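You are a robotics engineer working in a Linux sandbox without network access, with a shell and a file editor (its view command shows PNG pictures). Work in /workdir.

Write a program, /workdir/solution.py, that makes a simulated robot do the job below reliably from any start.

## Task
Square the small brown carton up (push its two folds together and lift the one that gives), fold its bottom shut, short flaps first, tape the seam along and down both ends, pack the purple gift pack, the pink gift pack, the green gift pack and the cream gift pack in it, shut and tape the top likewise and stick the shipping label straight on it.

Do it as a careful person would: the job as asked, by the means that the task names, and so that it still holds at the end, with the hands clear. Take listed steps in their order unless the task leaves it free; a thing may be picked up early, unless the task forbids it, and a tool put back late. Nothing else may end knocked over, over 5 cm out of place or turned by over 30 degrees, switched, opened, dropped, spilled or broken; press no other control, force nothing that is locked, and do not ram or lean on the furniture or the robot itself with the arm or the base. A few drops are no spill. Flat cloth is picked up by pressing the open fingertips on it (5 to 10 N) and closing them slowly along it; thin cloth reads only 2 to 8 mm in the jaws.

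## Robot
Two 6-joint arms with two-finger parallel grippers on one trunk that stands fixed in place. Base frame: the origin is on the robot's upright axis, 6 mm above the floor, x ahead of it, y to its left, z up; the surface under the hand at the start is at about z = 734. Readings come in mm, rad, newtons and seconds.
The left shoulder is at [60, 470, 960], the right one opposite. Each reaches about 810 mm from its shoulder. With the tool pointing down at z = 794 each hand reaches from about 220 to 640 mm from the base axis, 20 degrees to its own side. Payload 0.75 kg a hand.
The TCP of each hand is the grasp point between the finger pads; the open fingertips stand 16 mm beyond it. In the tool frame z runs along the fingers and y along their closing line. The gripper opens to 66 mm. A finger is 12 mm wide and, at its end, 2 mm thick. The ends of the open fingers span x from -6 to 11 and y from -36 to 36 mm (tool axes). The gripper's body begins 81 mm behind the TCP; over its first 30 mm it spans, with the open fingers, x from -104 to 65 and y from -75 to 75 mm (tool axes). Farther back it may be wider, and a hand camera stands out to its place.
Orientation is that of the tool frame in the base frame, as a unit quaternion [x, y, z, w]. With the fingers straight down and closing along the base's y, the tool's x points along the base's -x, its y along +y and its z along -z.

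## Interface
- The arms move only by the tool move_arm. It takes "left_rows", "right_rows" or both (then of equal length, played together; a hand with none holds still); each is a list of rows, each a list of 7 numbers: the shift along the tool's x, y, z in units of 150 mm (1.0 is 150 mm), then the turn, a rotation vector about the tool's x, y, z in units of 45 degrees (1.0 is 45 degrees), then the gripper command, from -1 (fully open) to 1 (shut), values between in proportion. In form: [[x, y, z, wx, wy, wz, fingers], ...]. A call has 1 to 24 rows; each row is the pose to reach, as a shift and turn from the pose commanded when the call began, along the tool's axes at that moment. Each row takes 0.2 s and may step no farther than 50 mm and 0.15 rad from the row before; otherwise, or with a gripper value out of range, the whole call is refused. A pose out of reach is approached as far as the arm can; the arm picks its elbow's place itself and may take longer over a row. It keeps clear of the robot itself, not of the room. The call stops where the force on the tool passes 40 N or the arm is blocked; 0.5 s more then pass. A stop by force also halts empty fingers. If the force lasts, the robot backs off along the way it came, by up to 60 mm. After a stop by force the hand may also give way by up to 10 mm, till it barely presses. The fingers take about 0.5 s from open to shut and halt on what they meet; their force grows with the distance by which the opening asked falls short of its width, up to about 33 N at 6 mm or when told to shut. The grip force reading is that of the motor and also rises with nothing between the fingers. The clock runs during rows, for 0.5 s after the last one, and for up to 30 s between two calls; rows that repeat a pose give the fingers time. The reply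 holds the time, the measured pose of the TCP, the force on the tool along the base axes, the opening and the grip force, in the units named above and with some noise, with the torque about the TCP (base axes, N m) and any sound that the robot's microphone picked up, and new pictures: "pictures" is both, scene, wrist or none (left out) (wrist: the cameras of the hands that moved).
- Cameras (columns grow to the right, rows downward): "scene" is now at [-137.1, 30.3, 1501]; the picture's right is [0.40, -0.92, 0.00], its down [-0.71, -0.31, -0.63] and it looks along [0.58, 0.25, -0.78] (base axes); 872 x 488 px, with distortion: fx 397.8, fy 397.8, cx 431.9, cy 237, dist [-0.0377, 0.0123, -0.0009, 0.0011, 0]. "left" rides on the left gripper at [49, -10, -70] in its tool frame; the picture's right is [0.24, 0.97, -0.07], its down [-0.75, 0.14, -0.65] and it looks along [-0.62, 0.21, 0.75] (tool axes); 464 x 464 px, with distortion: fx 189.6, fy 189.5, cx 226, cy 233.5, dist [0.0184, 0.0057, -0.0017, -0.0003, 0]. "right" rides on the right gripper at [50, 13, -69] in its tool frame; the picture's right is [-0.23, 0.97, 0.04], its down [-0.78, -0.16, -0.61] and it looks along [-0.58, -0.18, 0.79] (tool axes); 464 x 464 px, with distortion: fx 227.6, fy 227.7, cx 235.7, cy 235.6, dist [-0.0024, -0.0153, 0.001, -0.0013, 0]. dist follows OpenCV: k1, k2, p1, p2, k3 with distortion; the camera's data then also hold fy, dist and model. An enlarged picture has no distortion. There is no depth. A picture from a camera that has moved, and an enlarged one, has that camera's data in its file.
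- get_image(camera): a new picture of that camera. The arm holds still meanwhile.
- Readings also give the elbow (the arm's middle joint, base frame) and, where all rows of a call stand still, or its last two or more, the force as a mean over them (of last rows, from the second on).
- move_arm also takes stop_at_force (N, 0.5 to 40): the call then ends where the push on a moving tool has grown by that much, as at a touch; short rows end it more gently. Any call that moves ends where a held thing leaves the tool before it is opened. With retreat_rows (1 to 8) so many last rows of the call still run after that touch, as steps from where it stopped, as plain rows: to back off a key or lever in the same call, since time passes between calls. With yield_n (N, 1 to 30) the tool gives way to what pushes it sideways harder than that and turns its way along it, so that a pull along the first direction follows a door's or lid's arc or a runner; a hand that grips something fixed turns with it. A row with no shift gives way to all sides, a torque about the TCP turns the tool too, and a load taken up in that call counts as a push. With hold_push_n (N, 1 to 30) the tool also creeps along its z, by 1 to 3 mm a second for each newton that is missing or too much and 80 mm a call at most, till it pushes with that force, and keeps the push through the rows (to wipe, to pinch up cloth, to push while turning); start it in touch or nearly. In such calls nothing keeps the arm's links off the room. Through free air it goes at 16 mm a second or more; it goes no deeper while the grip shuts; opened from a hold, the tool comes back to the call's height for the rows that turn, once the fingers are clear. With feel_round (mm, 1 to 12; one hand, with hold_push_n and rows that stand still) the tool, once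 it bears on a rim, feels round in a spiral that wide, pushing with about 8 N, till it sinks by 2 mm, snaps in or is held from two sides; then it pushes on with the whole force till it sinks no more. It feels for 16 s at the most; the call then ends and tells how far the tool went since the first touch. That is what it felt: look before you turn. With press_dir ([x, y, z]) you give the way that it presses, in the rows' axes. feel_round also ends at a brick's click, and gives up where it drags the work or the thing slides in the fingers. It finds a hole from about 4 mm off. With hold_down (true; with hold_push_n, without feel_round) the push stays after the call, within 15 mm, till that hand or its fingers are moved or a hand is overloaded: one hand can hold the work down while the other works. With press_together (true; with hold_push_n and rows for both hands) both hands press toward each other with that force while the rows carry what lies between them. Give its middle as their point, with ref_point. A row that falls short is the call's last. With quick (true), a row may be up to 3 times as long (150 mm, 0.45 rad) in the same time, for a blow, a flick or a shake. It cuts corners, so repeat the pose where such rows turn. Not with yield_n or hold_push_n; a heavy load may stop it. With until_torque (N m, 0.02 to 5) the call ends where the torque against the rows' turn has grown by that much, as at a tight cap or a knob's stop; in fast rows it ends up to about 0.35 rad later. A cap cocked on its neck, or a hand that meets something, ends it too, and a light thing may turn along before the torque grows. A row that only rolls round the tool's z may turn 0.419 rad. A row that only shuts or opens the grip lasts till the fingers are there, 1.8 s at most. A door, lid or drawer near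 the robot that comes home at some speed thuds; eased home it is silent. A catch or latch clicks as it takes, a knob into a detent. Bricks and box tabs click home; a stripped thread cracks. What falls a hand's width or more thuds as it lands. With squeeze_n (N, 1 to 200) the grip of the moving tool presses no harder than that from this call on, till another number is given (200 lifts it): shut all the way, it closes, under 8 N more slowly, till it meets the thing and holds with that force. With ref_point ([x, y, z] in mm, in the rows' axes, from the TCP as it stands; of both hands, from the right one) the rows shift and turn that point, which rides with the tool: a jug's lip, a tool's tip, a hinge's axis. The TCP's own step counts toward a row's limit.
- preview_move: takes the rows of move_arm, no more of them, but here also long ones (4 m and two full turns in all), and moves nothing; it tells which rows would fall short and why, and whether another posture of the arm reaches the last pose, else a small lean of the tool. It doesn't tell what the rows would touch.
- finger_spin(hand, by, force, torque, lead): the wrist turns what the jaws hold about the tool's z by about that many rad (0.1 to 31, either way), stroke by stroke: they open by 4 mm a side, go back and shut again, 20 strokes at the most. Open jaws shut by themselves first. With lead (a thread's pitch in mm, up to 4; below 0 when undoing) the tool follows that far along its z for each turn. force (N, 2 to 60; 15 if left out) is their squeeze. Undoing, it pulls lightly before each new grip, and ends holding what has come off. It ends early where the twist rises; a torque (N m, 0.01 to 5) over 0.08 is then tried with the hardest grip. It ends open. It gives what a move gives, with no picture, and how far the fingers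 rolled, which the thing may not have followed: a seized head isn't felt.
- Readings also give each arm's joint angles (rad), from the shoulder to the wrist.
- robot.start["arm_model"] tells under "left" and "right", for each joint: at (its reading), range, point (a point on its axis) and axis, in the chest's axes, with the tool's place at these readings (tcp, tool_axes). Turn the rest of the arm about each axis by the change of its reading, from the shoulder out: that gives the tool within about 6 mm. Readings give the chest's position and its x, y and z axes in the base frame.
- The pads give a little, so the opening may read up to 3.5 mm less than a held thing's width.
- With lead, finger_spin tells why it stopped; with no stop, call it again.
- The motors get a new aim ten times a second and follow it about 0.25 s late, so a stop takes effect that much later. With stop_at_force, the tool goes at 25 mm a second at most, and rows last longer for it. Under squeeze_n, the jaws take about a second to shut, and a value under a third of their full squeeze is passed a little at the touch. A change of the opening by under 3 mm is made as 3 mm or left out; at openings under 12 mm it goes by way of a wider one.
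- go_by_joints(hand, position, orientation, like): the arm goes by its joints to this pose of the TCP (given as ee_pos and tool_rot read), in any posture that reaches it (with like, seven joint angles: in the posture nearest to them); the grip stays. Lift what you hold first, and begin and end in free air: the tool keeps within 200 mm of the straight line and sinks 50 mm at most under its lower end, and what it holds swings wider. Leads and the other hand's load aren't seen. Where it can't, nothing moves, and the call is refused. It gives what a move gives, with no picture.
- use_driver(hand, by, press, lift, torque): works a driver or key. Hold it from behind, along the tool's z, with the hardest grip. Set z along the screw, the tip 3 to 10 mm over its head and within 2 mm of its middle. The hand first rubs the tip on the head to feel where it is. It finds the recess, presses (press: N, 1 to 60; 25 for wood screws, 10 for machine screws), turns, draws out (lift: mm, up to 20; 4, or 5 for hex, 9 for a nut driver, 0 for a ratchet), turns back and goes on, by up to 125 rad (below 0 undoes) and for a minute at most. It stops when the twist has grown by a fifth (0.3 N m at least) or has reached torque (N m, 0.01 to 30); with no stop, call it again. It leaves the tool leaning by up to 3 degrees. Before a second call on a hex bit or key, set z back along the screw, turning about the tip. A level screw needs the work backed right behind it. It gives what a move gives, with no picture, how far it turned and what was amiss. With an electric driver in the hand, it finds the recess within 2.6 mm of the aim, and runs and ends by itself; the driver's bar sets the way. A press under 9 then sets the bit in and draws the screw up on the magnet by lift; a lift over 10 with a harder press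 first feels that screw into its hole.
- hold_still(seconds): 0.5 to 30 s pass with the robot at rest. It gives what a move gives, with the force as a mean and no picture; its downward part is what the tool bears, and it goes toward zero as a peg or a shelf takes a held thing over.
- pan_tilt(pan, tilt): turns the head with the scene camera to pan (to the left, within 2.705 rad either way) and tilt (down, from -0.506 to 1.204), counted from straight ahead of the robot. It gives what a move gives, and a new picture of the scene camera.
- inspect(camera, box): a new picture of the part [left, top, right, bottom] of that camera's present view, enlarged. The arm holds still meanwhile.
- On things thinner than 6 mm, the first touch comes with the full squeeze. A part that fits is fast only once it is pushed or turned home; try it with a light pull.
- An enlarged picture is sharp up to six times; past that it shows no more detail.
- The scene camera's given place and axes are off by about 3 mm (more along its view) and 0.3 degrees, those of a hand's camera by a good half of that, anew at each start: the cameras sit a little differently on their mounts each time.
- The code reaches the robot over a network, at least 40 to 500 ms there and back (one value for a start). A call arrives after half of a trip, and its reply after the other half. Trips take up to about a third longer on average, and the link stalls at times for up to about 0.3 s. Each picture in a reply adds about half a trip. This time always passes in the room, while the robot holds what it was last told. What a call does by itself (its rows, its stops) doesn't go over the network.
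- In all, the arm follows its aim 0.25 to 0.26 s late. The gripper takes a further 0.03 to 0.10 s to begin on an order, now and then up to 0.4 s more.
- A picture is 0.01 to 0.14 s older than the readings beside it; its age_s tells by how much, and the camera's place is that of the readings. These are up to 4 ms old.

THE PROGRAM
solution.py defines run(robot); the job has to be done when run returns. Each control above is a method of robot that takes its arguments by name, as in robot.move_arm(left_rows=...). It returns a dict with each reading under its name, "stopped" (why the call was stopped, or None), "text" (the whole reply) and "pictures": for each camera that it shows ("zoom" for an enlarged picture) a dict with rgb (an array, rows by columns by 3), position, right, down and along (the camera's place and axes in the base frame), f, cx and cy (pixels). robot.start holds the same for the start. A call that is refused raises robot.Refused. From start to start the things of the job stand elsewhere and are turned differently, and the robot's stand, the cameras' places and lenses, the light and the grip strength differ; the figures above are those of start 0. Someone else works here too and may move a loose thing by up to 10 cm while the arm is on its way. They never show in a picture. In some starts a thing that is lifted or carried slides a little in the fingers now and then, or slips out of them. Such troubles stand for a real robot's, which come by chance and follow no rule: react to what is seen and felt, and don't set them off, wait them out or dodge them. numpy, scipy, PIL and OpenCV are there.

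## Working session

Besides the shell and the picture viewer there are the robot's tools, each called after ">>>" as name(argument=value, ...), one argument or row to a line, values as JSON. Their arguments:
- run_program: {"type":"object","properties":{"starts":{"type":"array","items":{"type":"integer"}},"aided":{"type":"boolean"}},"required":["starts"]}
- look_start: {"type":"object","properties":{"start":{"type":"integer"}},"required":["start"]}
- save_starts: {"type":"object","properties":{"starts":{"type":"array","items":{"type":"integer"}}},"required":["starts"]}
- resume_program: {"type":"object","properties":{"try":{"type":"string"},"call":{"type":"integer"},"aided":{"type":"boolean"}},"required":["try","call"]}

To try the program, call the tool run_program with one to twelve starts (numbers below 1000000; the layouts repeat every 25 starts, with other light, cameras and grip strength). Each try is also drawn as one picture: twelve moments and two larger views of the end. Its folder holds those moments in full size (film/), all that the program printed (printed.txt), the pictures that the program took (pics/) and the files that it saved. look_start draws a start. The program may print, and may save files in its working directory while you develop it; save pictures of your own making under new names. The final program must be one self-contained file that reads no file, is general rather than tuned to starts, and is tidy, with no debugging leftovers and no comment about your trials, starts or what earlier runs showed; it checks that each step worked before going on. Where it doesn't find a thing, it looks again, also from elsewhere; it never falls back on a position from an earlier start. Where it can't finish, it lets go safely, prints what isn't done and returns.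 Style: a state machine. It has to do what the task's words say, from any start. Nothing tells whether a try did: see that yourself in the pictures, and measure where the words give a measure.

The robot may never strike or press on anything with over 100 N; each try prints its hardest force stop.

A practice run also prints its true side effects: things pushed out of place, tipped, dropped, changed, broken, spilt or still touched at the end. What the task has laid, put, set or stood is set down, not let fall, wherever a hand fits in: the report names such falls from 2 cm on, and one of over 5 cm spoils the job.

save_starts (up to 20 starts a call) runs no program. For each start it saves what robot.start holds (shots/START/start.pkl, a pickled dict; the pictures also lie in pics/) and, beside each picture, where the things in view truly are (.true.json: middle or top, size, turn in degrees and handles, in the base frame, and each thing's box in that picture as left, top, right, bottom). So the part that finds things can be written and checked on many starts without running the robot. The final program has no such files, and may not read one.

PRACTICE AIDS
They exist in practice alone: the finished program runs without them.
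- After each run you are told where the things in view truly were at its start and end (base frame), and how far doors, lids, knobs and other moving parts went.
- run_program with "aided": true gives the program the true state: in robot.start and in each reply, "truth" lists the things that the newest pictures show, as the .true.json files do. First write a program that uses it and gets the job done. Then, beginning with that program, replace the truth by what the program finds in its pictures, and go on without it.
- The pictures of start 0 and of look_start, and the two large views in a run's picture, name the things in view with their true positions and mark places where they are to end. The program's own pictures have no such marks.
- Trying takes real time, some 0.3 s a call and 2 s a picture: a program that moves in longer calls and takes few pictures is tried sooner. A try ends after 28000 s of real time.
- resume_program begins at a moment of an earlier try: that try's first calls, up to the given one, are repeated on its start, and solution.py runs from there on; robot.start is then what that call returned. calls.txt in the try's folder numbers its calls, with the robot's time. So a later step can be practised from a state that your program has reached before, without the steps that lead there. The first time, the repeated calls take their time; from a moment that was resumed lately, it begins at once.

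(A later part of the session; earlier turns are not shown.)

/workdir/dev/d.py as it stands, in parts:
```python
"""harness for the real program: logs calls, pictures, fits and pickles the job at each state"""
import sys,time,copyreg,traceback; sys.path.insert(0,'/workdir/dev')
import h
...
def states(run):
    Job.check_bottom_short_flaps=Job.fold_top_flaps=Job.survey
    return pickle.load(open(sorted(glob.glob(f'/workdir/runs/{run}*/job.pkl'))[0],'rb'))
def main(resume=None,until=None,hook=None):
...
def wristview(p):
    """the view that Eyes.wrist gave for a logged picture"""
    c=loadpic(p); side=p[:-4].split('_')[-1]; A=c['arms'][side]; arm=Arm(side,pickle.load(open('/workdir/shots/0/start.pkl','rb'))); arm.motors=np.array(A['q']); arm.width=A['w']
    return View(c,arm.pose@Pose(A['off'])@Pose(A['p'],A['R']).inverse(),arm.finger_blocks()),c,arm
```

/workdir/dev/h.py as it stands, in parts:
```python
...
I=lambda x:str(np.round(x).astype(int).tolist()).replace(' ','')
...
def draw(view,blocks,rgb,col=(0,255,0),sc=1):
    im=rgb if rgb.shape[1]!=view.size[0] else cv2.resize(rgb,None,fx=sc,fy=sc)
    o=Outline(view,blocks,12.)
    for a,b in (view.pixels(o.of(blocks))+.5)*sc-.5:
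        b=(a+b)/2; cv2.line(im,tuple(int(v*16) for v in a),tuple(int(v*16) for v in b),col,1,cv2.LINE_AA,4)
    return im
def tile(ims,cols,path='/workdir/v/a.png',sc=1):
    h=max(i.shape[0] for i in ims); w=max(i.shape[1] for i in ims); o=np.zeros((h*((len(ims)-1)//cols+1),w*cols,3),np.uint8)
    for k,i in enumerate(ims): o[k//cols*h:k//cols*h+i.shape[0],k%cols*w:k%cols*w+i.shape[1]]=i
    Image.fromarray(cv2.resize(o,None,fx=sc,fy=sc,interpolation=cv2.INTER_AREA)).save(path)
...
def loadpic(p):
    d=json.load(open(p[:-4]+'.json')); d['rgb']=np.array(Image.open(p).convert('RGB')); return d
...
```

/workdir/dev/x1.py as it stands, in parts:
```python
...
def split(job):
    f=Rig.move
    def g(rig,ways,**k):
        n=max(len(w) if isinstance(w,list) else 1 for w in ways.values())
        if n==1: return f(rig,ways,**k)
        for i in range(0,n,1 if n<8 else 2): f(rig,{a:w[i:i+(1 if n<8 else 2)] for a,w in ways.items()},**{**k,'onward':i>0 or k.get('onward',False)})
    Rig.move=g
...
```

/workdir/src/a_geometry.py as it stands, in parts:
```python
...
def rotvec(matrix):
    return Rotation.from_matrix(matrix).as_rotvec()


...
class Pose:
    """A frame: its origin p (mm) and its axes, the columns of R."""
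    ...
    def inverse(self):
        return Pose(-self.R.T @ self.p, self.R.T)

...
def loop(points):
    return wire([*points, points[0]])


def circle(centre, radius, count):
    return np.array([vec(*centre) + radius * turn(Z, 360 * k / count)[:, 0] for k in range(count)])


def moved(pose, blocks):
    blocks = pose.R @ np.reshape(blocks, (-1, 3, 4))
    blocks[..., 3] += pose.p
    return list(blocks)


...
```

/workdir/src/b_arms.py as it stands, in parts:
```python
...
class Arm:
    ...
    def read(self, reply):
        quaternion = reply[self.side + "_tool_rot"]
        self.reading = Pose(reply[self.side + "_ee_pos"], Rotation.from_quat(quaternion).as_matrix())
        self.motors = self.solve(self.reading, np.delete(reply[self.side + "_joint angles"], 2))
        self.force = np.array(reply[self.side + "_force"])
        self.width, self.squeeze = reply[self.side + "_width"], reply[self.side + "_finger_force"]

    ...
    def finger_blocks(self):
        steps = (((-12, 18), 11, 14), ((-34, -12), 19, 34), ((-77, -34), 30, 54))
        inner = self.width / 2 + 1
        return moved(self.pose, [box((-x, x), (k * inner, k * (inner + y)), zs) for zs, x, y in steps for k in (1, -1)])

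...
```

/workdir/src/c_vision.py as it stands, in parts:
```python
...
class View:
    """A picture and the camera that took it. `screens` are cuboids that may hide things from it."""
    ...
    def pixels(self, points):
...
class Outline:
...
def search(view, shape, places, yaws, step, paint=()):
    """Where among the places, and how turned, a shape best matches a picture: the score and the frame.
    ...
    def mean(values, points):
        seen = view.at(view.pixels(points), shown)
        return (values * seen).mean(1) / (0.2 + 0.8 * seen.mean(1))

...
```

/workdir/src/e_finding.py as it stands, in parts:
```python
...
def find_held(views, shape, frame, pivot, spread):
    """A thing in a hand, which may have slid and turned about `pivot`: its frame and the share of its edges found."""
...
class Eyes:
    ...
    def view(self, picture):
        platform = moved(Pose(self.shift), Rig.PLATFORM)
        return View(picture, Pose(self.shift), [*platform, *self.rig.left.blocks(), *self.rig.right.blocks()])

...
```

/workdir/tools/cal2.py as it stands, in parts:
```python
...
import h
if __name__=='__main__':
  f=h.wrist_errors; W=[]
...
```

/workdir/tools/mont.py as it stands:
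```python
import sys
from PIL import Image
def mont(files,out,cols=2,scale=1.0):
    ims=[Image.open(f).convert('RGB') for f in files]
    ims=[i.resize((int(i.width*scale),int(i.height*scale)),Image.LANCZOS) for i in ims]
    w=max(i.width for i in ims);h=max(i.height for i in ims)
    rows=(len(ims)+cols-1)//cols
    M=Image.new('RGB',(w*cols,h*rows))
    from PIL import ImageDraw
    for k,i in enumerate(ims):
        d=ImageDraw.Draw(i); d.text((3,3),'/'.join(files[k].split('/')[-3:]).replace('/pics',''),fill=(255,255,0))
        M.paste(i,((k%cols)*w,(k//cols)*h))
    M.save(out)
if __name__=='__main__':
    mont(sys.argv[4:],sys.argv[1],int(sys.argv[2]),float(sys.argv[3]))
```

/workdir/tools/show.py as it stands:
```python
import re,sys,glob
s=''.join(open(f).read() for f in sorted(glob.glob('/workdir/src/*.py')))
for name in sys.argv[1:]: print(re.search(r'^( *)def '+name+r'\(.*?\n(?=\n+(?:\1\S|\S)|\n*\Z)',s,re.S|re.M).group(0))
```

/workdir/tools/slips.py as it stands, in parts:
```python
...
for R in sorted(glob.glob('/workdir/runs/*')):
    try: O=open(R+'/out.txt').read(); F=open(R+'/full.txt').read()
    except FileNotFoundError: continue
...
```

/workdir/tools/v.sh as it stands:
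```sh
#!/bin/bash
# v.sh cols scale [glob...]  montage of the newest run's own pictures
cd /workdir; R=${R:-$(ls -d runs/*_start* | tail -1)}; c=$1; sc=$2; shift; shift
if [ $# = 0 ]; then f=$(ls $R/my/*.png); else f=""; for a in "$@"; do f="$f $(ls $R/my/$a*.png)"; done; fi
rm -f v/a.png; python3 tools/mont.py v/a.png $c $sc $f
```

```bash
cd /workdir && python3 tools/show.py close && cat > tools/band.py <<'EOF'
import sys; sys.path.insert(0,'/workdir/dev')
from d import *
def scores(view,gun,n):
    spots = gun @ (np.linspace(0.6, 1, 9)[:, None, None] * Gun.ROLLER + np.arange(-n, n+1)[:, None] * Z)
    warmth = view.at(view.pixels(spots))[..., 1:].sum(-1).mean(0)
    s = np.correlate(warmth, np.repeat((-1, 1, 0, 1, -1), (8, 8, 33, 8, 8)) / 16)
    return s.argmax() - len(s) // 2, s.max()
for run in sys.argv[1:]:
  for R in sorted(glob.glob(f'/workdir/runs/{run}*')):
    o=[]
    for l in open(R+'/out.txt'):
        m=re.search(r'take_gun.*#(\d+)H(\S+) #(\d+)B',l)
        if not m: continue
        v,c,arm=wristview(f'{R}/my/{int(m[1]):03d}_right.png')
        gun,share=find_held([v], Gun.SHAPE, arm.pose @ Gun.GRIP.inverse(), Gun.HANDLE, (4, 1, 4, 4, 10, 5))
        z=loadpic(f'{R}/my/{int(m[3]):03d}_zoom.png'); zv=View(z,Pose(z['shift']))
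        a,b=scores(zv,gun,50),scores(zv,gun,68)
        o.append(f'{a[0]},{a[1]:.2f}'+(f'->{b[0]},{b[1]:.2f}' if a[0]!=b[0] else ''))
    print(R.split('/')[-1],*o)
EOF
python3 tools/band.py 135 134
```

```text
    def close(self, blocks, margin=40.0):
        """An enlarged view of some cuboids."""
        corners = np.concatenate([CORNERS @ solid.T for solid in blocks])
        pixels, margin = self.wide.pixels(corners), margin * self.wide.scale(corners.mean(0))
        low = np.clip(pixels.min(0) - margin, 0, self.wide.size - 40)
        high = np.clip(pixels.max(0) + margin, low + 30, self.wide.size - 1)
        return self.view(self.rig.call("inspect", camera="scene", box=[int(v) for v in (*low, *high)])["pictures"]["zoom"])

135_start67 -3,0.73 5,0.79
135_start76 1,0.97 2,0.66
135_start78 3,0.87 5,0.77
135_start79 -6,0.60 -5,0.68
135_start80 6,0.77 6,0.66
135_start81 3,0.79 5,0.90
135_start82 3,0.69 4,0.52
135_start83 -3,0.88 -2,0.72
135_start84 0,0.72 -4,0.62
135_start85 5,0.70 5,0.57
135_start86 -15,0.02->-36,0.65 -7,0.01->-36,0.37 -14,0.92 -15,0.76
135_start87 3,0.85 4,0.91
134_start57 -6,0.86 -7,0.70
134_start64 -5,0.86 7,0.77
134_start66 4,0.85 5,0.71
134_start67
134_start68 6,0.83 5,0.75
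134_start71 5,0.95 6,0.83
134_start72 2,0.87 1,0.82
134_start73 -1,1.02 0,0.96
134_start74 3,1.00 3,0.80
134_start75 2,0.99 2,0.84
134_start76 2,0.95
134_start77 -3,0.78 -2,0.62
```

```bash
cd /workdir && grep -n "take_gun\|lay_tape\|put_gun\|check_tape" runs/135_start86/out.txt | cut -c1-260; python3 tools/show.py grasp_gun find_held; sed -n '/^class Gun/,/^class /p' src/d_things.py; grep -n "def draw" -A12 dev/h.py
```

```text
18:take_gun: the tape gun sits askew in the hand
20:@210 take_gun F23 3s #211C0.69 [396,-27,881] yaw64.8 th88.0 [90,91,88,90] #213g0.79 #214S0.81 #218S0.34/0.80[1,0,0] #225H0.77[0,1,-7][0,-8,-3]
22:take_gun: the tape gun sits askew in the hand
24:@236 take_gun F19 2s #237C0.67 [396,-27,881] yaw64.8 th88.0 [90,91,88,90] #239g0.81 #240S0.85 #244S0.32/0.83[1,1,0] #251H0.81[1,-1,1][-1,-18,-3]
26:@262 take_gun F19 2s #263C0.67 [396,-27,881] yaw64.8 th88.0 [89,92,88,90] #265g0.80 #266S0.85 #270S0.33/0.79[0,0,0] #276H0.81[-1,0,3][1,-10,1] #277B-15,0.02
27:lay_tape: the tape did not take
29:@277 lay_tape F20 0s
31:@295 take_gun F20 2s #296C0.69 [396,-27,881] yaw64.9 th87.9 [89,92,88,90] #298g0.80 #299S0.85 #303S0.26/0.81[1,0,0] #309H0.77[1,0,2][0,-7,-2] #310B-7,0.01
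32:lay_tape: the tape did not take
34:@310 lay_tape F20 0s
36:@328 take_gun F20 2s #329C0.68 [396,-27,881] yaw64.9 th88.0 [89,92,88,90] #331g0.79 #332S0.84 #336S0.33/0.82[1,0,0] #342H0.84[4,0,-1][1,-3,-1] #343B-14,0.92
37:@343 lay_tape F21 0s
38:@364 put_gun_back F19 0s
41:@377 check_tape F11 1s #378C0.64 [397,-27,881] yaw64.9 th88.1 [90,90,88,87] #378C0.59 [397,-27,881] yaw64.9 th88.2 [90,89,28,65] #379C0.62 [396,-27,881] yaw65.0 th88.0 [89,90,87,86] #380T========= #381C0.64 [397,-27,881] yaw65.0 th88.1 [90,90,88,89] #381T=#
57:@551 take_gun F21 2s #552C0.71 [383,15,799] yaw65.2 th91.1 [89,91,91,89] #554g0.80 #555S0.84 #559S0.33/0.80[1,0,0] #566H0.88[4,0,0][2,-3,-1] #567B-15,0.76
58:@567 lay_tape F19 0s
59:@585 put_gun_back F19 0s
62:@598 check_tape F12 1s #599C0.68 [383,15,799] yaw65.1 th91.2 [90,90,90,88] #599C0.35 [362,4,799] yaw64.6 th90.9 [90,90,48,50] #600C0.68 [383,15,799] yaw65.1 th91.3 [89,91,90,87] #601T========= #602C0.69 [383,15,799] yaw65.1 th91.2 [90,90,90,88] #602T=# #606
    def grasp_gun(self):
        rig, bench, right = self.rig, self.bench, self.right
        rig.fingers([right], opening(50))
        bench.see_gun()
        rig.travel(right, self.gun_way(bench.gun)[1])
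        gun = bench.still_there(right, Gun.SHAPE, bench.gun)
        way = self.gun_way(gun)[0]
        rig.move({right: way[1:3]}, mm=10)
        rig.settle({right: way[2]})
        rig.fingers([right], SHUT)
        if abs(right.width - 24) > 6:
            raise Trouble("the gun's handle is not between the fingers")
        self.gun_home, self.gun_place = self.gun_home or gun, self.gun_place or gun
        self.gun_grip, bench.gun = Gun.GRIP, None
        right.held = [solid for droop in (0, 28) for solid in moved(Gun.GRIP.turned(Y, -droop).inverse(), Gun.BULK)]
        right.load = 4.0
        rig.move({right: way[3:]}, mm=12, rad=0.08)

def find_held(views, shape, frame, pivot, spread):
    """A thing in a hand, which may have slid and turned about `pivot`: its frame and the share of its edges found."""
    def placed(numbers):
        return frame @ Pose.placing(pivot, pivot + numbers[:3], from_rotvec(np.radians(numbers[3:])))

    trials = [vec(x, 0, 0, 0, pitch, 0) for x in np.linspace(-2, 2, 5) * spread[0] for pitch in np.arange(-30, 45, 2.0)]
    scores = np.zeros(len(trials))
    for view in views:
        outline = Outline(view, moved(frame, shape))
        edges = np.array([outline.of(moved(placed(trial), shape)) for trial in trials])
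        scores += view.contrast(edges, cv2.GaussianBlur(view.tones, (0, 0), 3.0), 3.0).sum(1)
    numbers, share = fit(views, lambda n: moved(placed(n), shape), trials[scores.argmax()], spread, (7, 5, 3, 2, 1.5))
    return placed(numbers), share

class Gun:
    """The tape gun's shape. Its frame lies amid the roll: x away from the handle, z up as it lies."""

    HEIGHT = 29.0
    ROLLER, RIM, HANDLE = vec(105.5, -60.5, 0), vec(105, -72, -27), vec(-75, -29, -1)
    SHAPE = [box((-189, -61), (-40, -18), (-15, 13)), *loop(circle((0, 0, 24), 54.0, 28)),
             *loop(circle((0, 0, 24), 37.7, 24)), *loop(circle(ROLLER + 25 * Z, 12.5, 8))]
    BULK = [box((-190, -60), (-41, -17), (-16, 16)), box((40, 105), (-60, -20), (-29, 26)), box((93, 118), (-73, -48), (-29, 26)),
            *(block(level(0, 0, 0, yaw), (108, 45, 58)) for yaw in (0, 45, 90, 135))]
    GRIP = Pose.placing((2, 0, 16), (-76, -29, -15), aim(X * sin(2) - Z * cos(2), y=-Y))
    RED = np.array([*circle((0, 0, 24), 24, 8), *[(x, -29, 15) for x in range(-180, -75, 14)]])


class Label:
67:def draw(view,blocks,rgb,col=(0,255,0),sc=1):
68-    im=rgb if rgb.shape[1]!=view.size[0] else cv2.resize(rgb,None,fx=sc,fy=sc)
69-    o=Outline(view,blocks,12.)
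70-    for a,b in (view.pixels(o.of(blocks))+.5)*sc-.5:
71-        b=(a+b)/2; cv2.line(im,tuple(int(v*16) for v in a),tuple(int(v*16) for v in b),col,1,cv2.LINE_AA,4)
72-    return im
73-def tile(ims,cols,path='/workdir/v/a.png',sc=1):
74-    h=max(i.shape[0] for i in ims); w=max(i.shape[1] for i in ims); o=np.zeros((h*((len(ims)-1)//cols+1),w*cols,3),np.uint8)
75-    for k,i in enumerate(ims): o[k//cols*h:k//cols*h+i.shape[0],k%cols*w:k%cols*w+i.shape[1]]=i
76-    Image.fromarray(cv2.resize(o,None,fx=sc,fy=sc,interpolation=cv2.INTER_AREA)).save(path)
77-def truegun(t,near=None):
78-    c=vec(*t['centre']); h=vec(*t['handles'][0]); best=None
79-    for R0 in ([near.R] if near else [turn(Z,t['yaw'])@turn(Y,a)@turn(X,t['tilt']) for a in(0,30,60)]):
```

```bash
cd /workdir && cat > /tmp/b.py <<'EOF'
import sys; sys.path.insert(0,'/workdir/dev')
from d import *
ims=[]
for R,a,b in [('135_start86',276,277),('135_start86',309,310),('135_start86',342,343)]:
    R='/workdir/runs/'+R
    v,c,arm=wristview(f'{R}/my/{a:03d}_right.png')
    gun,share=find_held([v], Gun.SHAPE, arm.pose @ Gun.GRIP.inverse(), Gun.HANDLE, (4, 1, 4, 4, 10, 5))
    z=loadpic(f'{R}/my/{b:03d}_zoom.png'); zv=View(z,Pose(z['shift']))
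    ims.append(draw(v,moved(gun,Gun.SHAPE),c['rgb'].copy()))
    im=draw(zv,moved(gun,Gun.SHAPE),z['rgb'].copy())
    im=draw(zv,arm.finger_blocks(),im,(0,255,255))
    ims.append(im[:,200:664])
    print(arm.width,I(np.degrees(arm.motors)),c['arms']['right']['off'],z['shift'])
tile(ims,2)
EOF
python3 /tmp/b.py; head -8 runs/135_start86/out.txt | cut -c1-300; ls -d runs/*start11 runs/*start36 runs/*start61 | tail -4
```

```text
21.7 [12,-4,114,-77,-54,57] [0.08106733406797942, 3.1359933689952357, 0.8983500024754801] [14.944760420867674, -6.204527642842726, 2.22894292755208]
21.7 [12,-4,114,-78,-54,57] [0.08106733406797942, 3.1359933689952357, 0.8983500024754801] [14.944760420867674, -6.204527642842726, 2.22894292755208]
21.7 [12,-4,114,-78,-54,58] [0.08106733406797942, 3.1359933689952357, 0.8983500024754801] [14.944760420867674, -6.204527642842726, 2.22894292755208]
@0 survey F6 5s #6f0.40 #7S0.74 #8p0.50 #10p0.51 #12p0.53 #14p0.39 #16g0.79 #17S0.82 #18l0.69 #19S0.84
   #39 swing
   #43 swing
@19 calibrate_arms F8 18s #44cal0.70 [ 0.9 0.  0. -2.5 -1.9 4.7] [-0.4 0.8 -0.7 0.6 -0.3 -1.6][15,-6,2] #45f0.40 #46S0.73
@46 clear_gun F0 1s #47g0.79 #48S0.84
@48 clear_packs F0 5s #49f0.40 #50S0.71 #51p0.44 #53p0.45 #55p0.48 #57p0.40 #59g0.79 #60S0.84 #61l0.69 #62S0.84
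@62 place_carton F29 10s #66S0.72 #75f0.30 #76S0.65 #77p0.45 #79p0.45 #81p0.48 #83p0.40 #85g0.79 #86S0.82 #87l0.68 #88S0.84 #92S0.63 #100f0.31 #101S0.65 #102p0.45 #104p0.45 #106p0.48 #108p0.40 #110g0.79 #111S0.82 #112l0.68 #113S0.84
@113 open_carton F27 0s #117S0.64
runs/115_start36
runs/116_start36
runs/121_start36
runs/133_start61
```

View /workdir/v/a.png

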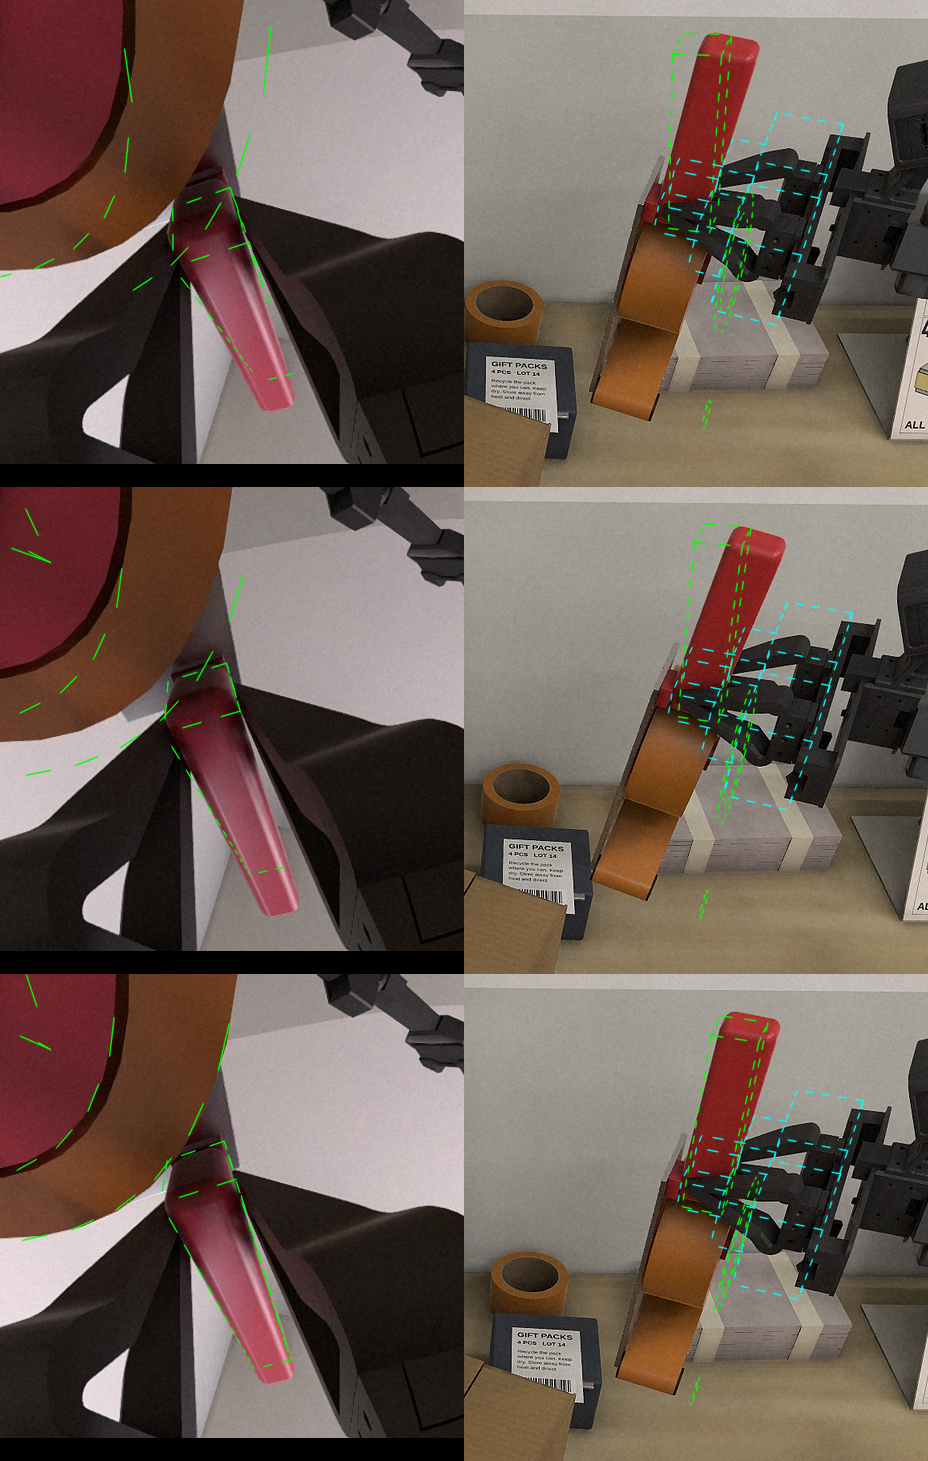

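```bash
cd /workdir && cat src/c_vision.py
```

```text
# ---------------------------------------------------------------- pictures

class View:
    """A picture and the camera that took it. `screens` are cuboids that may hide things from it."""

    OPPONENT = np.array([[0.33, 0.34, 0.33], [1.5, -1.5, 0.0], [0.5, 0.5, -1.0]], np.float32)

    def __init__(self, picture, correction=Pose(), screens=()):
        axes = np.column_stack([picture["right"], picture["down"], picture["along"]])
        self.frame = correction @ Pose(picture["position"], axes)
        self.focal = vec(picture["f"], picture.get("fy", picture["f"]))
        self.centre = vec(picture["cx"], picture["cy"])
        self.dist = np.array(picture.get("dist", np.zeros(5)), float)
        self.tones = np.log(picture["rgb"].astype(np.float32) + 12) @ self.OPPONENT.T
        self.size = vec(*self.tones.shape[1::-1])
        self.screens = moved(self.frame.inverse(), screens)

    def behind(self, blocks):
        """This view with more screens."""
        screened = copy.copy(self)
        screened.screens = [*self.screens, *moved(self.frame.inverse(), blocks)]
        return screened

    def unprinted(self, point):
        """This view without the thin dark lines on things as far away as the point."""
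        plain = copy.copy(self)
        patch = np.ones((2 * math.ceil(self.scale(point) + 0.5) + 1,) * 2, np.uint8)
        colours = cv2.GaussianBlur(self.tones, (0, 0), 0.7) @ np.linalg.inv(self.OPPONENT.T)
        plain.tones = cv2.morphologyEx(colours, cv2.MORPH_CLOSE, patch) @ self.OPPONENT.T
        return plain

    def pixels(self, points):
        seen = (points - self.frame.p) @ self.frame.R
        x, y = (np.clip(seen[..., k] / np.maximum(seen[..., 2], 1.0), -1.6, 1.6) for k in (0, 1))
        k1, k2, p1, p2, k3 = self.dist
        r = x * x + y * y
        gain = 1 + r * (k1 + r * (k2 + r * k3))
        bent = [x * gain + 2 * p1 * x * y + p2 * (r + 2 * x * x), y * gain + 2 * p2 * x * y + p1 * (r + 2 * y * y)]
        return np.stack(bent, -1) * self.focal + self.centre

    def holds(self, pixels):
        return np.all((pixels > 4) & (pixels < self.size - 5), axis=-1)

    def scale(self, points):
        """Pixels to a millimetre at these points."""
        return self.focal[0] / np.maximum((points - self.frame.p) @ self.frame.R[:, 2], 1.0)

    def at(self, pixels, image=None):
        image = self.tones if image is None else image
        flat = pixels.reshape(-1, 2).astype(np.float32)
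        padded = np.resize(flat, (len(flat) // 1024 + 1, 1024, 2))
        values = cv2.remap(image, padded, None, cv2.INTER_LINEAR, borderMode=cv2.BORDER_REPLICATE)
        return values.reshape(-1, *image.shape[2:])[:len(flat)].reshape(pixels.shape[:-1] + image.shape[2:])

    def sees(self, points, blocks=()):
        """Which points lie in the picture with nothing in front of them."""
        free = self.holds(self.pixels(points))
        for solid in [*blocks, *moved(self.frame, self.screens)]:
            halves = np.linalg.norm(solid[:, :3], axis=0)
            if halves.min() > 0:
                back, bound = solid[:, :3] / halves ** 2, 1 - 0.4 / halves
                start, ray = (points - solid[:, 3]) @ back, (self.frame.p - points) @ back + 1e-9
                ends = np.stack([(-bound - start) / ray, (bound - start) / ray])
                free &= np.maximum(ends.min(0).max(-1), 0) > np.minimum(ends.max(0).min(-1), 1)
        return free

    def hidden(self):
        """An image that is 1 where a screen stands."""
        image = np.zeros(self.tones.shape[:2], np.float32)
        for solid in moved(self.frame, self.screens):
            corners = CORNERS @ solid.T
            if ((corners - self.frame.p) @ self.frame.R[:, 2]).min() > 0:
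                cv2.fillConvexPoly(image, cv2.convexHull(self.pixels(corners).astype(np.int32)), 1.0)
        return image

    def strips(self, segments, count):
        """Pixels along each segment, and the step of one millimetre across it."""
        ends = self.pixels(segments)
        run = ends[..., 1, :] - ends[..., 0, :] + 1e-6
        parts = (np.arange(count)[:, None] + 0.5) / count
        across = unit(run)[..., ::-1] * (1, -1) * self.scale(segments.mean(-2))[..., None]
        return ends[..., :1, :] + parts * run[..., None, :], across

    def contrast(self, segments, blurred, width):
        """From 0 to 1: how plainly the picture has an edge along each segment."""
        along, across = self.strips(segments, 3)
        side = width * across[..., None, :]
        step = np.linalg.norm((self.at(along + side, blurred) - self.at(along - side, blurred)).mean(-2), axis=-1)
        return step / (step + 0.12) * self.holds(along[..., 1, :])

    def edges(self, segments, reach):
        """For each segment the edge within `reach` mm: its pixel, the way across it and its strength."""
        along, across = self.strips(segments, 16)
        offsets = np.linspace(-1, 1, 41) * (reach + 2 / np.linalg.norm(across, axis=-1, keepdims=True))
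        profile = self.at(along[:, None] + offsets[:, :, None, None] * across[:, None, None]).mean(2)
        slope = np.linalg.norm(ndimage.gaussian_filter1d(profile, 2.0, axis=1, order=1, mode="nearest"), axis=-1)
        best = (slope * np.exp(-np.linspace(-1, 1, 41) ** 2)).argmax(1)
        rows = np.arange(len(best))
        for _ in range(4):
            near = np.clip(best[:, None] + (-1, 0, 1), 0, 40)
            best = near[rows, slope[rows[:, None], near].argmax(1)]
        step = 7 * slope[rows, best]
        return along.mean(1) + offsets[rows, best, None] * across, across, step ** 2 / (step ** 2 + 0.05 ** 2)


class Outline:
    """The pieces of some cuboids' edges that a view shows."""

    def __init__(self, view, blocks, piece=24.0):
        owners, ends = [], []
        for index, solid in enumerate(blocks):
            halves = np.linalg.norm(solid[:, :3], axis=0)
            corners = ((-1, -1), (-1, 1), (1, -1), (1, 1)) if halves.min() > 0 else ((0, 0),)
            for axis in np.flatnonzero(halves > 3):
                cuts = np.linspace(-1, 1, max(1, round(2 * halves[axis] / piece)) + 1)
                pieces = [[(a, *corner), (b, *corner)] for a, b in zip(cuts, cuts[1:]) for corner in corners]
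                ends.append(np.roll(pieces, axis, -1))
                owners += [index] * len(pieces)
        self.owners, self.ends = np.array(owners), np.insert(np.concatenate(ends), 3, 1.0, axis=-1)
        segments = self.of(blocks)
        seen = view.sees(segments.mean(1), blocks)
        sight = unit(segments.mean(1) - view.frame.p)
        seen &= np.abs((unit(segments[:, 1] - segments[:, 0]) * sight).sum(1)) < 0.95
        self.owners, self.ends = self.owners[seen], self.ends[seen]

    def of(self, blocks):
        return np.einsum("kij,kej->kei", np.asarray(blocks)[self.owners], self.ends)


def grid(reach_x, reach_y, step):
    xs, ys = (np.arange(-round(r / step), round(r / step) + 1) * step for r in (reach_x, reach_y))
    return np.stack(np.broadcast_arrays(xs[:, None], ys, 0.0), -1).reshape(-1, 3)


def search(view, shape, places, yaws, step, paint=()):
    """Where among the places, and how turned, a shape best matches a picture: the score and the frame.

    The score is that of its edges, times that of `paint`: pairs of the shape's points and an image of
    how well each pixel would suit them. What is hidden counts little."""
    middle = places.mean(0)
    blurred = cv2.GaussianBlur(view.tones, (0, 0), max(0.6, 0.35 * step * view.scale(middle)))
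    shown = 1 - cv2.dilate(view.hidden(), None, iterations=round(step * view.scale(middle)))
    bare = copy.copy(view)
    bare.screens = []

    def mean(values, points):
        seen = view.at(view.pixels(points), shown)
        return (values * seen).mean(1) / (0.2 + 0.8 * seen.mean(1))

    best = []
    for yaw in yaws:
        frame, shifts, scores = level(*middle, yaw), places - middle, np.ones(len(places))
        for points, image in paint:
            spots = frame @ points + shifts[:, None]
            scores *= mean(view.at(view.pixels(spots), image), spots)
        shifts, scores = (values[scores >= 0.4 * scores.max()] for values in (shifts, scores))
        segments = Outline(bare, moved(frame, shape), 40.0).of(moved(frame, shape)) + shifts[:, None, None]
        scores *= mean(view.contrast(segments, blurred, 0.7 * step), segments.mean(-2)) / (1 + 4 / segments.shape[1])
        best.append((scores.max(), frame.shifted(shifts[scores.argmax()])))
    return max(best, key=lambda found: found[0])


def fit(views, build, guess, spread, reaches=(7.0, 4.0, 2.0, 1.2), head_start=0.0):
    """Adjust the numbers that `build` turns into cuboids till their edges lie on those of the pictures.

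    Gives the numbers and the share of the edges that were found."""
    guess, spread = np.array(guess, float), np.array(spread, float)
    numbers = guess + head_start
    for reach in reaches:
        blocks = build(numbers)
        outlines = [(view, Outline(view, blocks)) for view in views]
        found = [(view, line, *view.edges(line.of(blocks), reach)) for view, line in outlines if len(line.owners)]
        if not found:
            return numbers, 0.0
        weights = np.concatenate([f[4] for f in found])

        def misses(trial):
            built = np.asarray(build(trial))
            return np.concatenate([((view.pixels(line.of(built)).mean(1) - spot) * across).sum(1) / (across ** 2).sum(1)
                                   for view, line, spot, across, _ in found])

        miss = misses(numbers)
        slopes = np.column_stack([(misses(numbers + nudge) - miss) / 0.01 for nudge in np.diag(0.01 * spread)])
        change = np.zeros(len(numbers))
        for _ in range(12):
            trust = weights / ((0.35 * reach) ** 2 + (miss + slopes @ change) ** 2)
            change = np.linalg.solve(slopes.T * trust @ slopes + np.eye(len(change)),
                                     (guess - numbers) / spread - slopes.T @ (trust * miss))
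        numbers = numbers + change * spread
    return numbers, (weights * (np.abs(misses(numbers)) < reach)).sum() / (len(weights) + 3)
```

```bash
cd /workdir && grep -n "find_held" src/*.py && cat > tools/band.py <<'EOF'
import sys; sys.path.insert(0,'/workdir/dev')
from d import *
from multiprocessing import Pool
def band(view,gun,n=100):
    spots = gun @ (np.linspace(0.6, 1, 9)[:, None, None] * Gun.ROLLER + np.arange(-n, n+1)[:, None] * Z)
    warmth = view.at(view.pixels(spots))[..., 1:].sum(-1).mean(0)
    s = np.correlate(warmth, np.repeat((-1, 1, 0, 1, -1), (8, 8, 33, 8, 8)) / 16)
    return s.argmax() - len(s) // 2, s.max()
ROLL=[*loop(circle((0, 0, 24), 54.0, 54)),*loop(circle((0, 0, 24), 37.7, 38))]
VAR={'old':(Gun.SHAPE,(4,1,4,4,10,5)),'r2':(Gun.SHAPE[:1]+ROLL,(4,1,4,4,10,5)),'r4':(Gun.SHAPE[:1]+2*ROLL,(4,1,4,4,10,5)),'r4t':(Gun.SHAPE[:1]+2*ROLL,(2,1,3,3,10,3))}
def one(a):
    R,i,j=a; o=[]
    v,c,arm=wristview(f'{R}/my/{i:03d}_right.png')
    zv=None
    if j: z=loadpic(f'{R}/my/{j:03d}_zoom.png'); zv=View(z,Pose(z['shift']))
    nom=arm.pose @ Gun.GRIP.inverse()
    for k,(sh,sp) in VAR.items():
        gun,share=find_held([v], sh, nom, Gun.HANDLE, sp); d=nom.inverse()@gun
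        o.append([share,*(d@Gun.HANDLE-Gun.HANDLE),*np.degrees(rotvec(d.R)),band(zv,gun)[0] if zv else np.nan])
    return a,np.array(o),band(zv,nom)[0] if zv else np.nan
if __name__=='__main__':
    J=[]
    for run in sys.argv[1:]:
      for R in sorted(glob.glob(f'/workdir/runs/{run}*')):
        if not os.path.exists(R+'/out.txt'): continue
        for l in open(R+'/out.txt'):
            m=re.search(r'take_gun.*#(\d+)H(\S+)(?: #(\d+)B)?',l)
            if m: J.append((R,int(m[1]),int(m[3] or 0)))
    res=Pool(os.cpu_count()).map(one,J); pickle.dump(res,open('/tmp/band.pkl','wb'))
    A=np.array([r[1] for r in res]); N=np.array([r[2] for r in res]); ok=np.isfinite(N)
    print(len(res),'nominal B',np.nanmean(N).round(1),np.nanstd(N).round(1))
    for k,n in enumerate(VAR): print(n,'med',np.median(A[ok,k],0).round(1),'sd',A[ok,k].std(0).round(1))
    for (R,i,j),o,n in res:
        if not j or np.abs(o[:,7]).max()>10: print(R.split('/')[-1],i,n,*[f'| {x[0]:.2f}{I(x[1:4])}{I(x[4:7])}{x[7]:.0f}' for x in o])
EOF
nproc; time python3 tools/band.py 132 133 134 135
```

```text
src/e_finding.py:169:def find_held(views, shape, frame, pivot, spread):
src/g_job.py:562:        gun, share = find_held([self.eyes.wrist(right)], Gun.SHAPE, right.pose @ Gun.GRIP.inverse(), Gun.HANDLE, (4, 1, 4, 4, 10, 5))
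src/g_job.py:809:        seen, share = find_held([self.eyes.wrist(left).unprinted(expected.p)], shape, expected, grip.p, (6, 1, 4, 2, 10, 2))
2
73 nominal B -6.4 5.6
old med [ 0.8  0.1 -0.3 -1.   0.5  2.4 -0.7  2. ] sd [0.  1.6 0.5 1.8 0.7 2.5 0.6 8.3]
r2 med [ 0.9  0.2 -0.2 -0.9  0.2  2.5 -0.7  1. ] sd [0.  1.6 0.5 1.7 0.6 2.9 0.5 9. ]
r4 med [ 0.9  0.5 -0.3 -1.   0.1  2.1 -0.7  0. ] sd [0.  1.5 0.5 1.9 0.6 3.5 0.8 9.7]
r4t med [ 0.9  0.4 -0.3 -0.9  0.2  2.2 -0.7  1. ] sd [0.  1.3 0.5 1.8 0.6 3.2 0.6 9.3]
133_start54 241 -6 | 0.89[0,0,-1][-1,-2,-2]-12 | 0.89[0,0,-1][0,0,-1]-5 | 0.89[-1,0,-1][0,0,-1]-4 | 0.90[0,0,-2][0,-2,-1]-8
133_start54 544 -6 | 0.86[1,0,-1][0,0,-1]-5 | 0.85[2,0,0][0,-12,1]-43 | 0.87[2,0,0][0,-12,1]-42 | 0.85[2,0,0][0,-12,1]-41
135_start81 214 -6 | 0.86[-2,0,-3][1,2,-1]3 | 0.91[-2,0,-3][1,2,-1]3 | 0.94[-2,0,-3][0,2,-1]3 | 0.94[1,0,-3][-2,-2,-1]-11
135_start85 199 nan | 0.88[3,-1,-1][2,12,0]nan | 0.90[3,-1,-1][1,12,0]nan | 0.95[3,-1,-1][1,12,0]nan | 0.95[3,-1,-1][1,12,0]nan
135_start86 225 nan | 0.77[0,1,-7][0,-8,-3]nan | 0.76[1,-1,-10][2,-7,-2]nan | 0.80[3,0,-8][11,-8,0]nan | 0.83[2,0,-5][5,-9,0]nan
135_start86 251 nan | 0.81[1,-1,1][-1,-18,-3]nan | 0.90[5,0,-2][0,-5,-2]nan | 0.91[4,0,-2][-1,-5,-2]nan | 0.89[2,0,-4][1,-2,-1]nan
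135_start86 276 -7 | 0.81[-1,0,3][1,-10,1]-39 | 0.89[3,0,-2][0,-3,-1]-13 | 0.91[3,0,-2][-2,-4,-1]-16 | 0.89[2,1,-4][1,-1,-1]-6
135_start86 309 -20 | 0.77[1,0,2][0,-7,-2]-42 | 0.81[0,0,3][0,-9,-2]-50 | 0.79[-5,1,3][0,-5,0]-36 | 0.83[0,0,0][1,-11,0]-50
135_start86 342 -7 | 0.84[4,0,-1][1,-3,-1]-14 | 0.89[4,0,-2][0,-4,-1]-16 | 0.83[2,0,-6][1,-17,5]-50 | 0.81[3,0,-2][2,-10,3]-34
135_start86 566 -5 | 0.88[4,0,0][2,-3,-1]-15 | 0.90[4,0,0][1,-4,-1]-17 | 0.90[4,0,-1][-1,-4,-2]-18 | 0.90[2,1,-2][1,-1,-1]-5
real	0m13.402s
user	0m22.525s
sys	0m0.448s
```

```bash
cd /workdir && python3 - <<'EOF'
s=open('tools/band.py').read()
import re
s=re.sub(r"VAR=.*\n","VAR={'old':(Gun.SHAPE,(4,1,4,4,10,5),(1,1,1)),'hue':(Gun.SHAPE,(4,1,4,4,10,5),(0,1,1)),'hue.3':(Gun.SHAPE,(4,1,4,4,10,5),(0,.3,.3)),'r2hue':(Gun.SHAPE[:1]+ROLL,(4,1,4,4,10,5),(0,.3,.3))}\n",s,1)
s=s.replace("for k,(sh,sp) in VAR.items():","t=v.tones\n    for k,(sh,sp,g) in VAR.items():\n        v.tones=t*np.float32(g)")
open('tools/band.py','w').write(s)
EOF
python3 tools/band.py 132 133 134 135 12
```

```text
117 nominal B -6.3 6.2
old med [ 0.8  0.1 -0.2 -1.   0.4  2.3 -0.7  1. ] sd [0.  1.5 0.4 1.9 0.7 2.3 0.5 7.1]
hue med [ 0.8  0.1 -0.3 -1.2  0.3  2.4 -0.7  2. ] sd [0.  1.3 0.5 1.7 0.8 1.8 0.4 4.3]
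hue.3 med [ 0.7  0.1 -0.3 -1.   0.2  2.4 -0.6  2. ] sd [0.  1.3 0.5 1.7 0.8 1.8 0.4 4.5]
r2hue med [ 0.8  0.6 -0.3 -1.3  0.2  2.1 -0.7  0. ] sd [0.1 1.2 0.5 1.8 0.7 2.  0.4 3.9]
133_start54 241 -6 | 0.89[0,0,-1][-1,-2,-2]-12 | 0.78[-1,0,-1][0,0,-1]-4 | 0.57[-1,0,-1][0,1,-1]-3 | 0.53[-1,0,-1][0,1,-1]-2
134_start73 225 -12 | 0.84[-1,0,-1][0,3,-1]-1 | 0.82[-1,0,-1][0,3,-1]-1 | 0.77[1,0,-1][-3,-2,-1]-18 | 0.81[1,0,-1][-3,-2,-1]-16
134_start73 458 -11 | 0.83[-2,0,-2][0,3,-1]0 | 0.84[1,-1,-1][-3,-2,-1]-16 | 0.77[1,-1,-2][-3,-2,-1]-17 | 0.82[1,-1,-2][-3,-2,-1]-15
135_start85 199 nan | 0.88[3,-1,-1][2,12,0]nan | 0.84[3,0,-1][2,12,0]nan | 0.76[3,-1,-1][2,12,0]nan | 0.81[3,-1,-1][1,12,0]nan
135_start86 225 nan | 0.77[0,1,-7][0,-8,-3]nan | 0.73[-1,0,-8][2,-8,-2]nan | 0.59[1,0,-11][0,-6,-4]nan | 0.39[-3,-2,-3][7,3,0]nan
135_start86 251 nan | 0.81[1,-1,1][-1,-18,-3]nan | 0.88[1,-1,-2][2,2,0]nan | 0.68[1,-1,-2][1,2,0]nan | 0.63[1,-1,-2][1,2,0]nan
135_start86 276 -7 | 0.81[-1,0,3][1,-10,1]-39 | 0.87[1,0,-2][1,2,-1]1 | 0.66[0,0,-3][2,2,-1]2 | 0.66[2,1,-4][1,-1,-1]-4
135_start86 309 -20 | 0.77[1,0,2][0,-7,-2]-42 | 0.88[0,-1,-2][2,7,0]2 | 0.70[0,-1,-2][2,7,0]2 | 0.65[0,-1,-2][2,7,0]2
135_start86 342 -7 | 0.84[4,0,-1][1,-3,-1]-14 | 0.86[1,0,-3][2,2,-1]2 | 0.67[1,0,-3][2,2,-1]2 | 0.62[1,0,-3][1,2,-1]1
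135_start86 566 -5 | 0.88[4,0,0][2,-3,-1]-15 | 0.84[0,0,-1][2,2,0]3 | 0.66[0,0,-1][1,2,0]3 | 0.62[1,0,-1][1,2,0]2
121_start29 246 nan | 0.85[2,0,-3][0,8,-1]nan | 0.87[1,0,-3][0,8,-1]nan | 0.73[1,0,-3][0,8,-1]nan | 0.79[2,0,-3][0,9,-1]nan
123_start12 195 nan | 0.87[0,0,-1][0,6,0]nan | 0.81[0,0,-1][0,6,0]nan | 0.70[0,0,-1][0,6,0]nan | 0.78[0,-1,0][-1,6,0]nan<stdin>:3: DeprecationWarning: 'count' is passed as positional argument
```

```bash
cd /workdir && python3 - <<'EOF'
s=open('tools/band.py').read()
import re
s=re.sub(r"VAR=.*\n","VAR={'old1':(Gun.SHAPE,(3,1,3,1,10,1),(1,1,1)),'hue':(Gun.SHAPE,(3,1,3,1,10,1),(0,1,1)),'hue2':(Gun.SHAPE,(2,.5,2,.5,3,.5),(0,1,1)),'r2hue':(Gun.SHAPE[:1]+ROLL,(2,.5,2,.5,3,.5),(0,1,1))}\n",s,count=1)
open('tools/band.py','w').write(s)
EOF
python3 tools/band.py 132 133 134 135 12 11; R=runs/135_start86 tools/v.sh 3 1 225_right 251_right 309_right
```

```text
181 nominal B -7.3 5.9
old1 med [ 0.9 -0.1 -0.3 -0.8  0.3  2.5 -0.6  1. ] sd [0.  1.4 0.4 1.7 0.3 2.1 0.3 5.6]
hue med [ 0.8 -0.1 -0.4 -0.9  0.2  2.7 -0.6  1. ] sd [0.  1.3 0.5 1.6 0.3 1.6 0.3 3.3]
hue2 med [ 0.8 -0.1 -0.3 -1.1  0.1  3.1 -0.4  2. ] sd [0.  1.3 0.4 1.5 0.1 2.  0.3 3.3]
r2hue med [ 0.9  0.2 -0.4 -1.   0.2  2.7 -0.5  1. ] sd [0.  1.3 0.4 1.5 0.1 1.8 0.3 2.9]
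133_start54 241 -6 | 0.87[1,-1,-2][0,-3,-1]-12 | 0.77[-1,0,-1][0,1,-1]-1 | 0.81[0,0,-3][0,-2,-1]-8 | 0.81[0,0,-3][0,-2,-1]-7
133_start54 544 -6 | 0.80[2,0,1][0,-12,-1]-40 | 0.75[0,0,-1][0,1,-1]-2 | 0.78[0,0,-1][0,1,-1]-2 | 0.79[1,0,-1][0,1,-1]-2
135_start85 199 nan | 0.88[3,-1,-1][1,12,0]nan | 0.87[3,-1,-1][1,12,0]nan | 0.84[3,-1,-1][0,12,0]nan | 0.89[3,-1,-1][0,12,0]nan
135_start86 225 nan | 0.81[0,0,-4][1,-10,-1]nan | 0.78[0,0,-5][0,-10,-1]nan | 0.74[1,0,-2][0,-10,-1]nan | 0.67[-3,0,-5][0,-4,0]nan
135_start86 251 nan | 0.88[2,0,-3][1,-1,-1]nan | 0.86[1,-1,-2][1,2,0]nan | 0.85[1,0,-2][0,2,0]nan | 0.84[1,-1,-2][0,2,0]nan
135_start86 309 -20 | 0.78[0,0,2][0,-5,-1]-37 | 0.88[0,-1,-2][1,7,0]1 | 0.85[0,-1,-2][0,7,0]1 | 0.88[0,-1,-2][0,7,0]1
135_start86 342 -7 | 0.87[4,0,-1][1,-3,-1]-13 | 0.84[1,0,-3][1,2,-1]1 | 0.83[1,0,-2][0,2,-1]1 | 0.86[2,0,-3][0,0,-1]-4
135_start86 566 -5 | 0.88[4,0,0][1,-4,-1]-17 | 0.85[0,0,-1][0,2,0]2 | 0.87[0,0,-1][0,2,0]3 | 0.82[1,0,0][0,2,0]2
121_start29 246 nan | 0.85[1,-1,-2][0,9,-1]nan | 0.83[1,-1,-2][0,9,-1]nan | 0.83[1,0,-2][0,10,0]nan | 0.89[1,-1,-2][0,10,0]nan
123_start12 195 nan | 0.87[0,0,-1][0,6,0]nan | 0.83[0,0,-1][0,6,0]nan | 0.82[0,0,-1][0,6,0]nan | 0.87[0,0,-1][0,6,0]nan
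115_start34 264 nan | 0.84[-2,0,-4][1,10,-1]nan | 0.83[-2,0,-4][0,10,-1]nan | 0.83[-2,-1,-4][0,11,0]nan | 0.88[-2,-1,-4][0,11,-1]nan
116_start36 246 nan | 0.85[3,-1,0][0,9,-1]nan | 0.81[3,-1,0][0,9,-1]nan | 0.84[3,0,-1][0,9,-1]nan | 0.88[3,-1,-1][0,9,-1]nan
```

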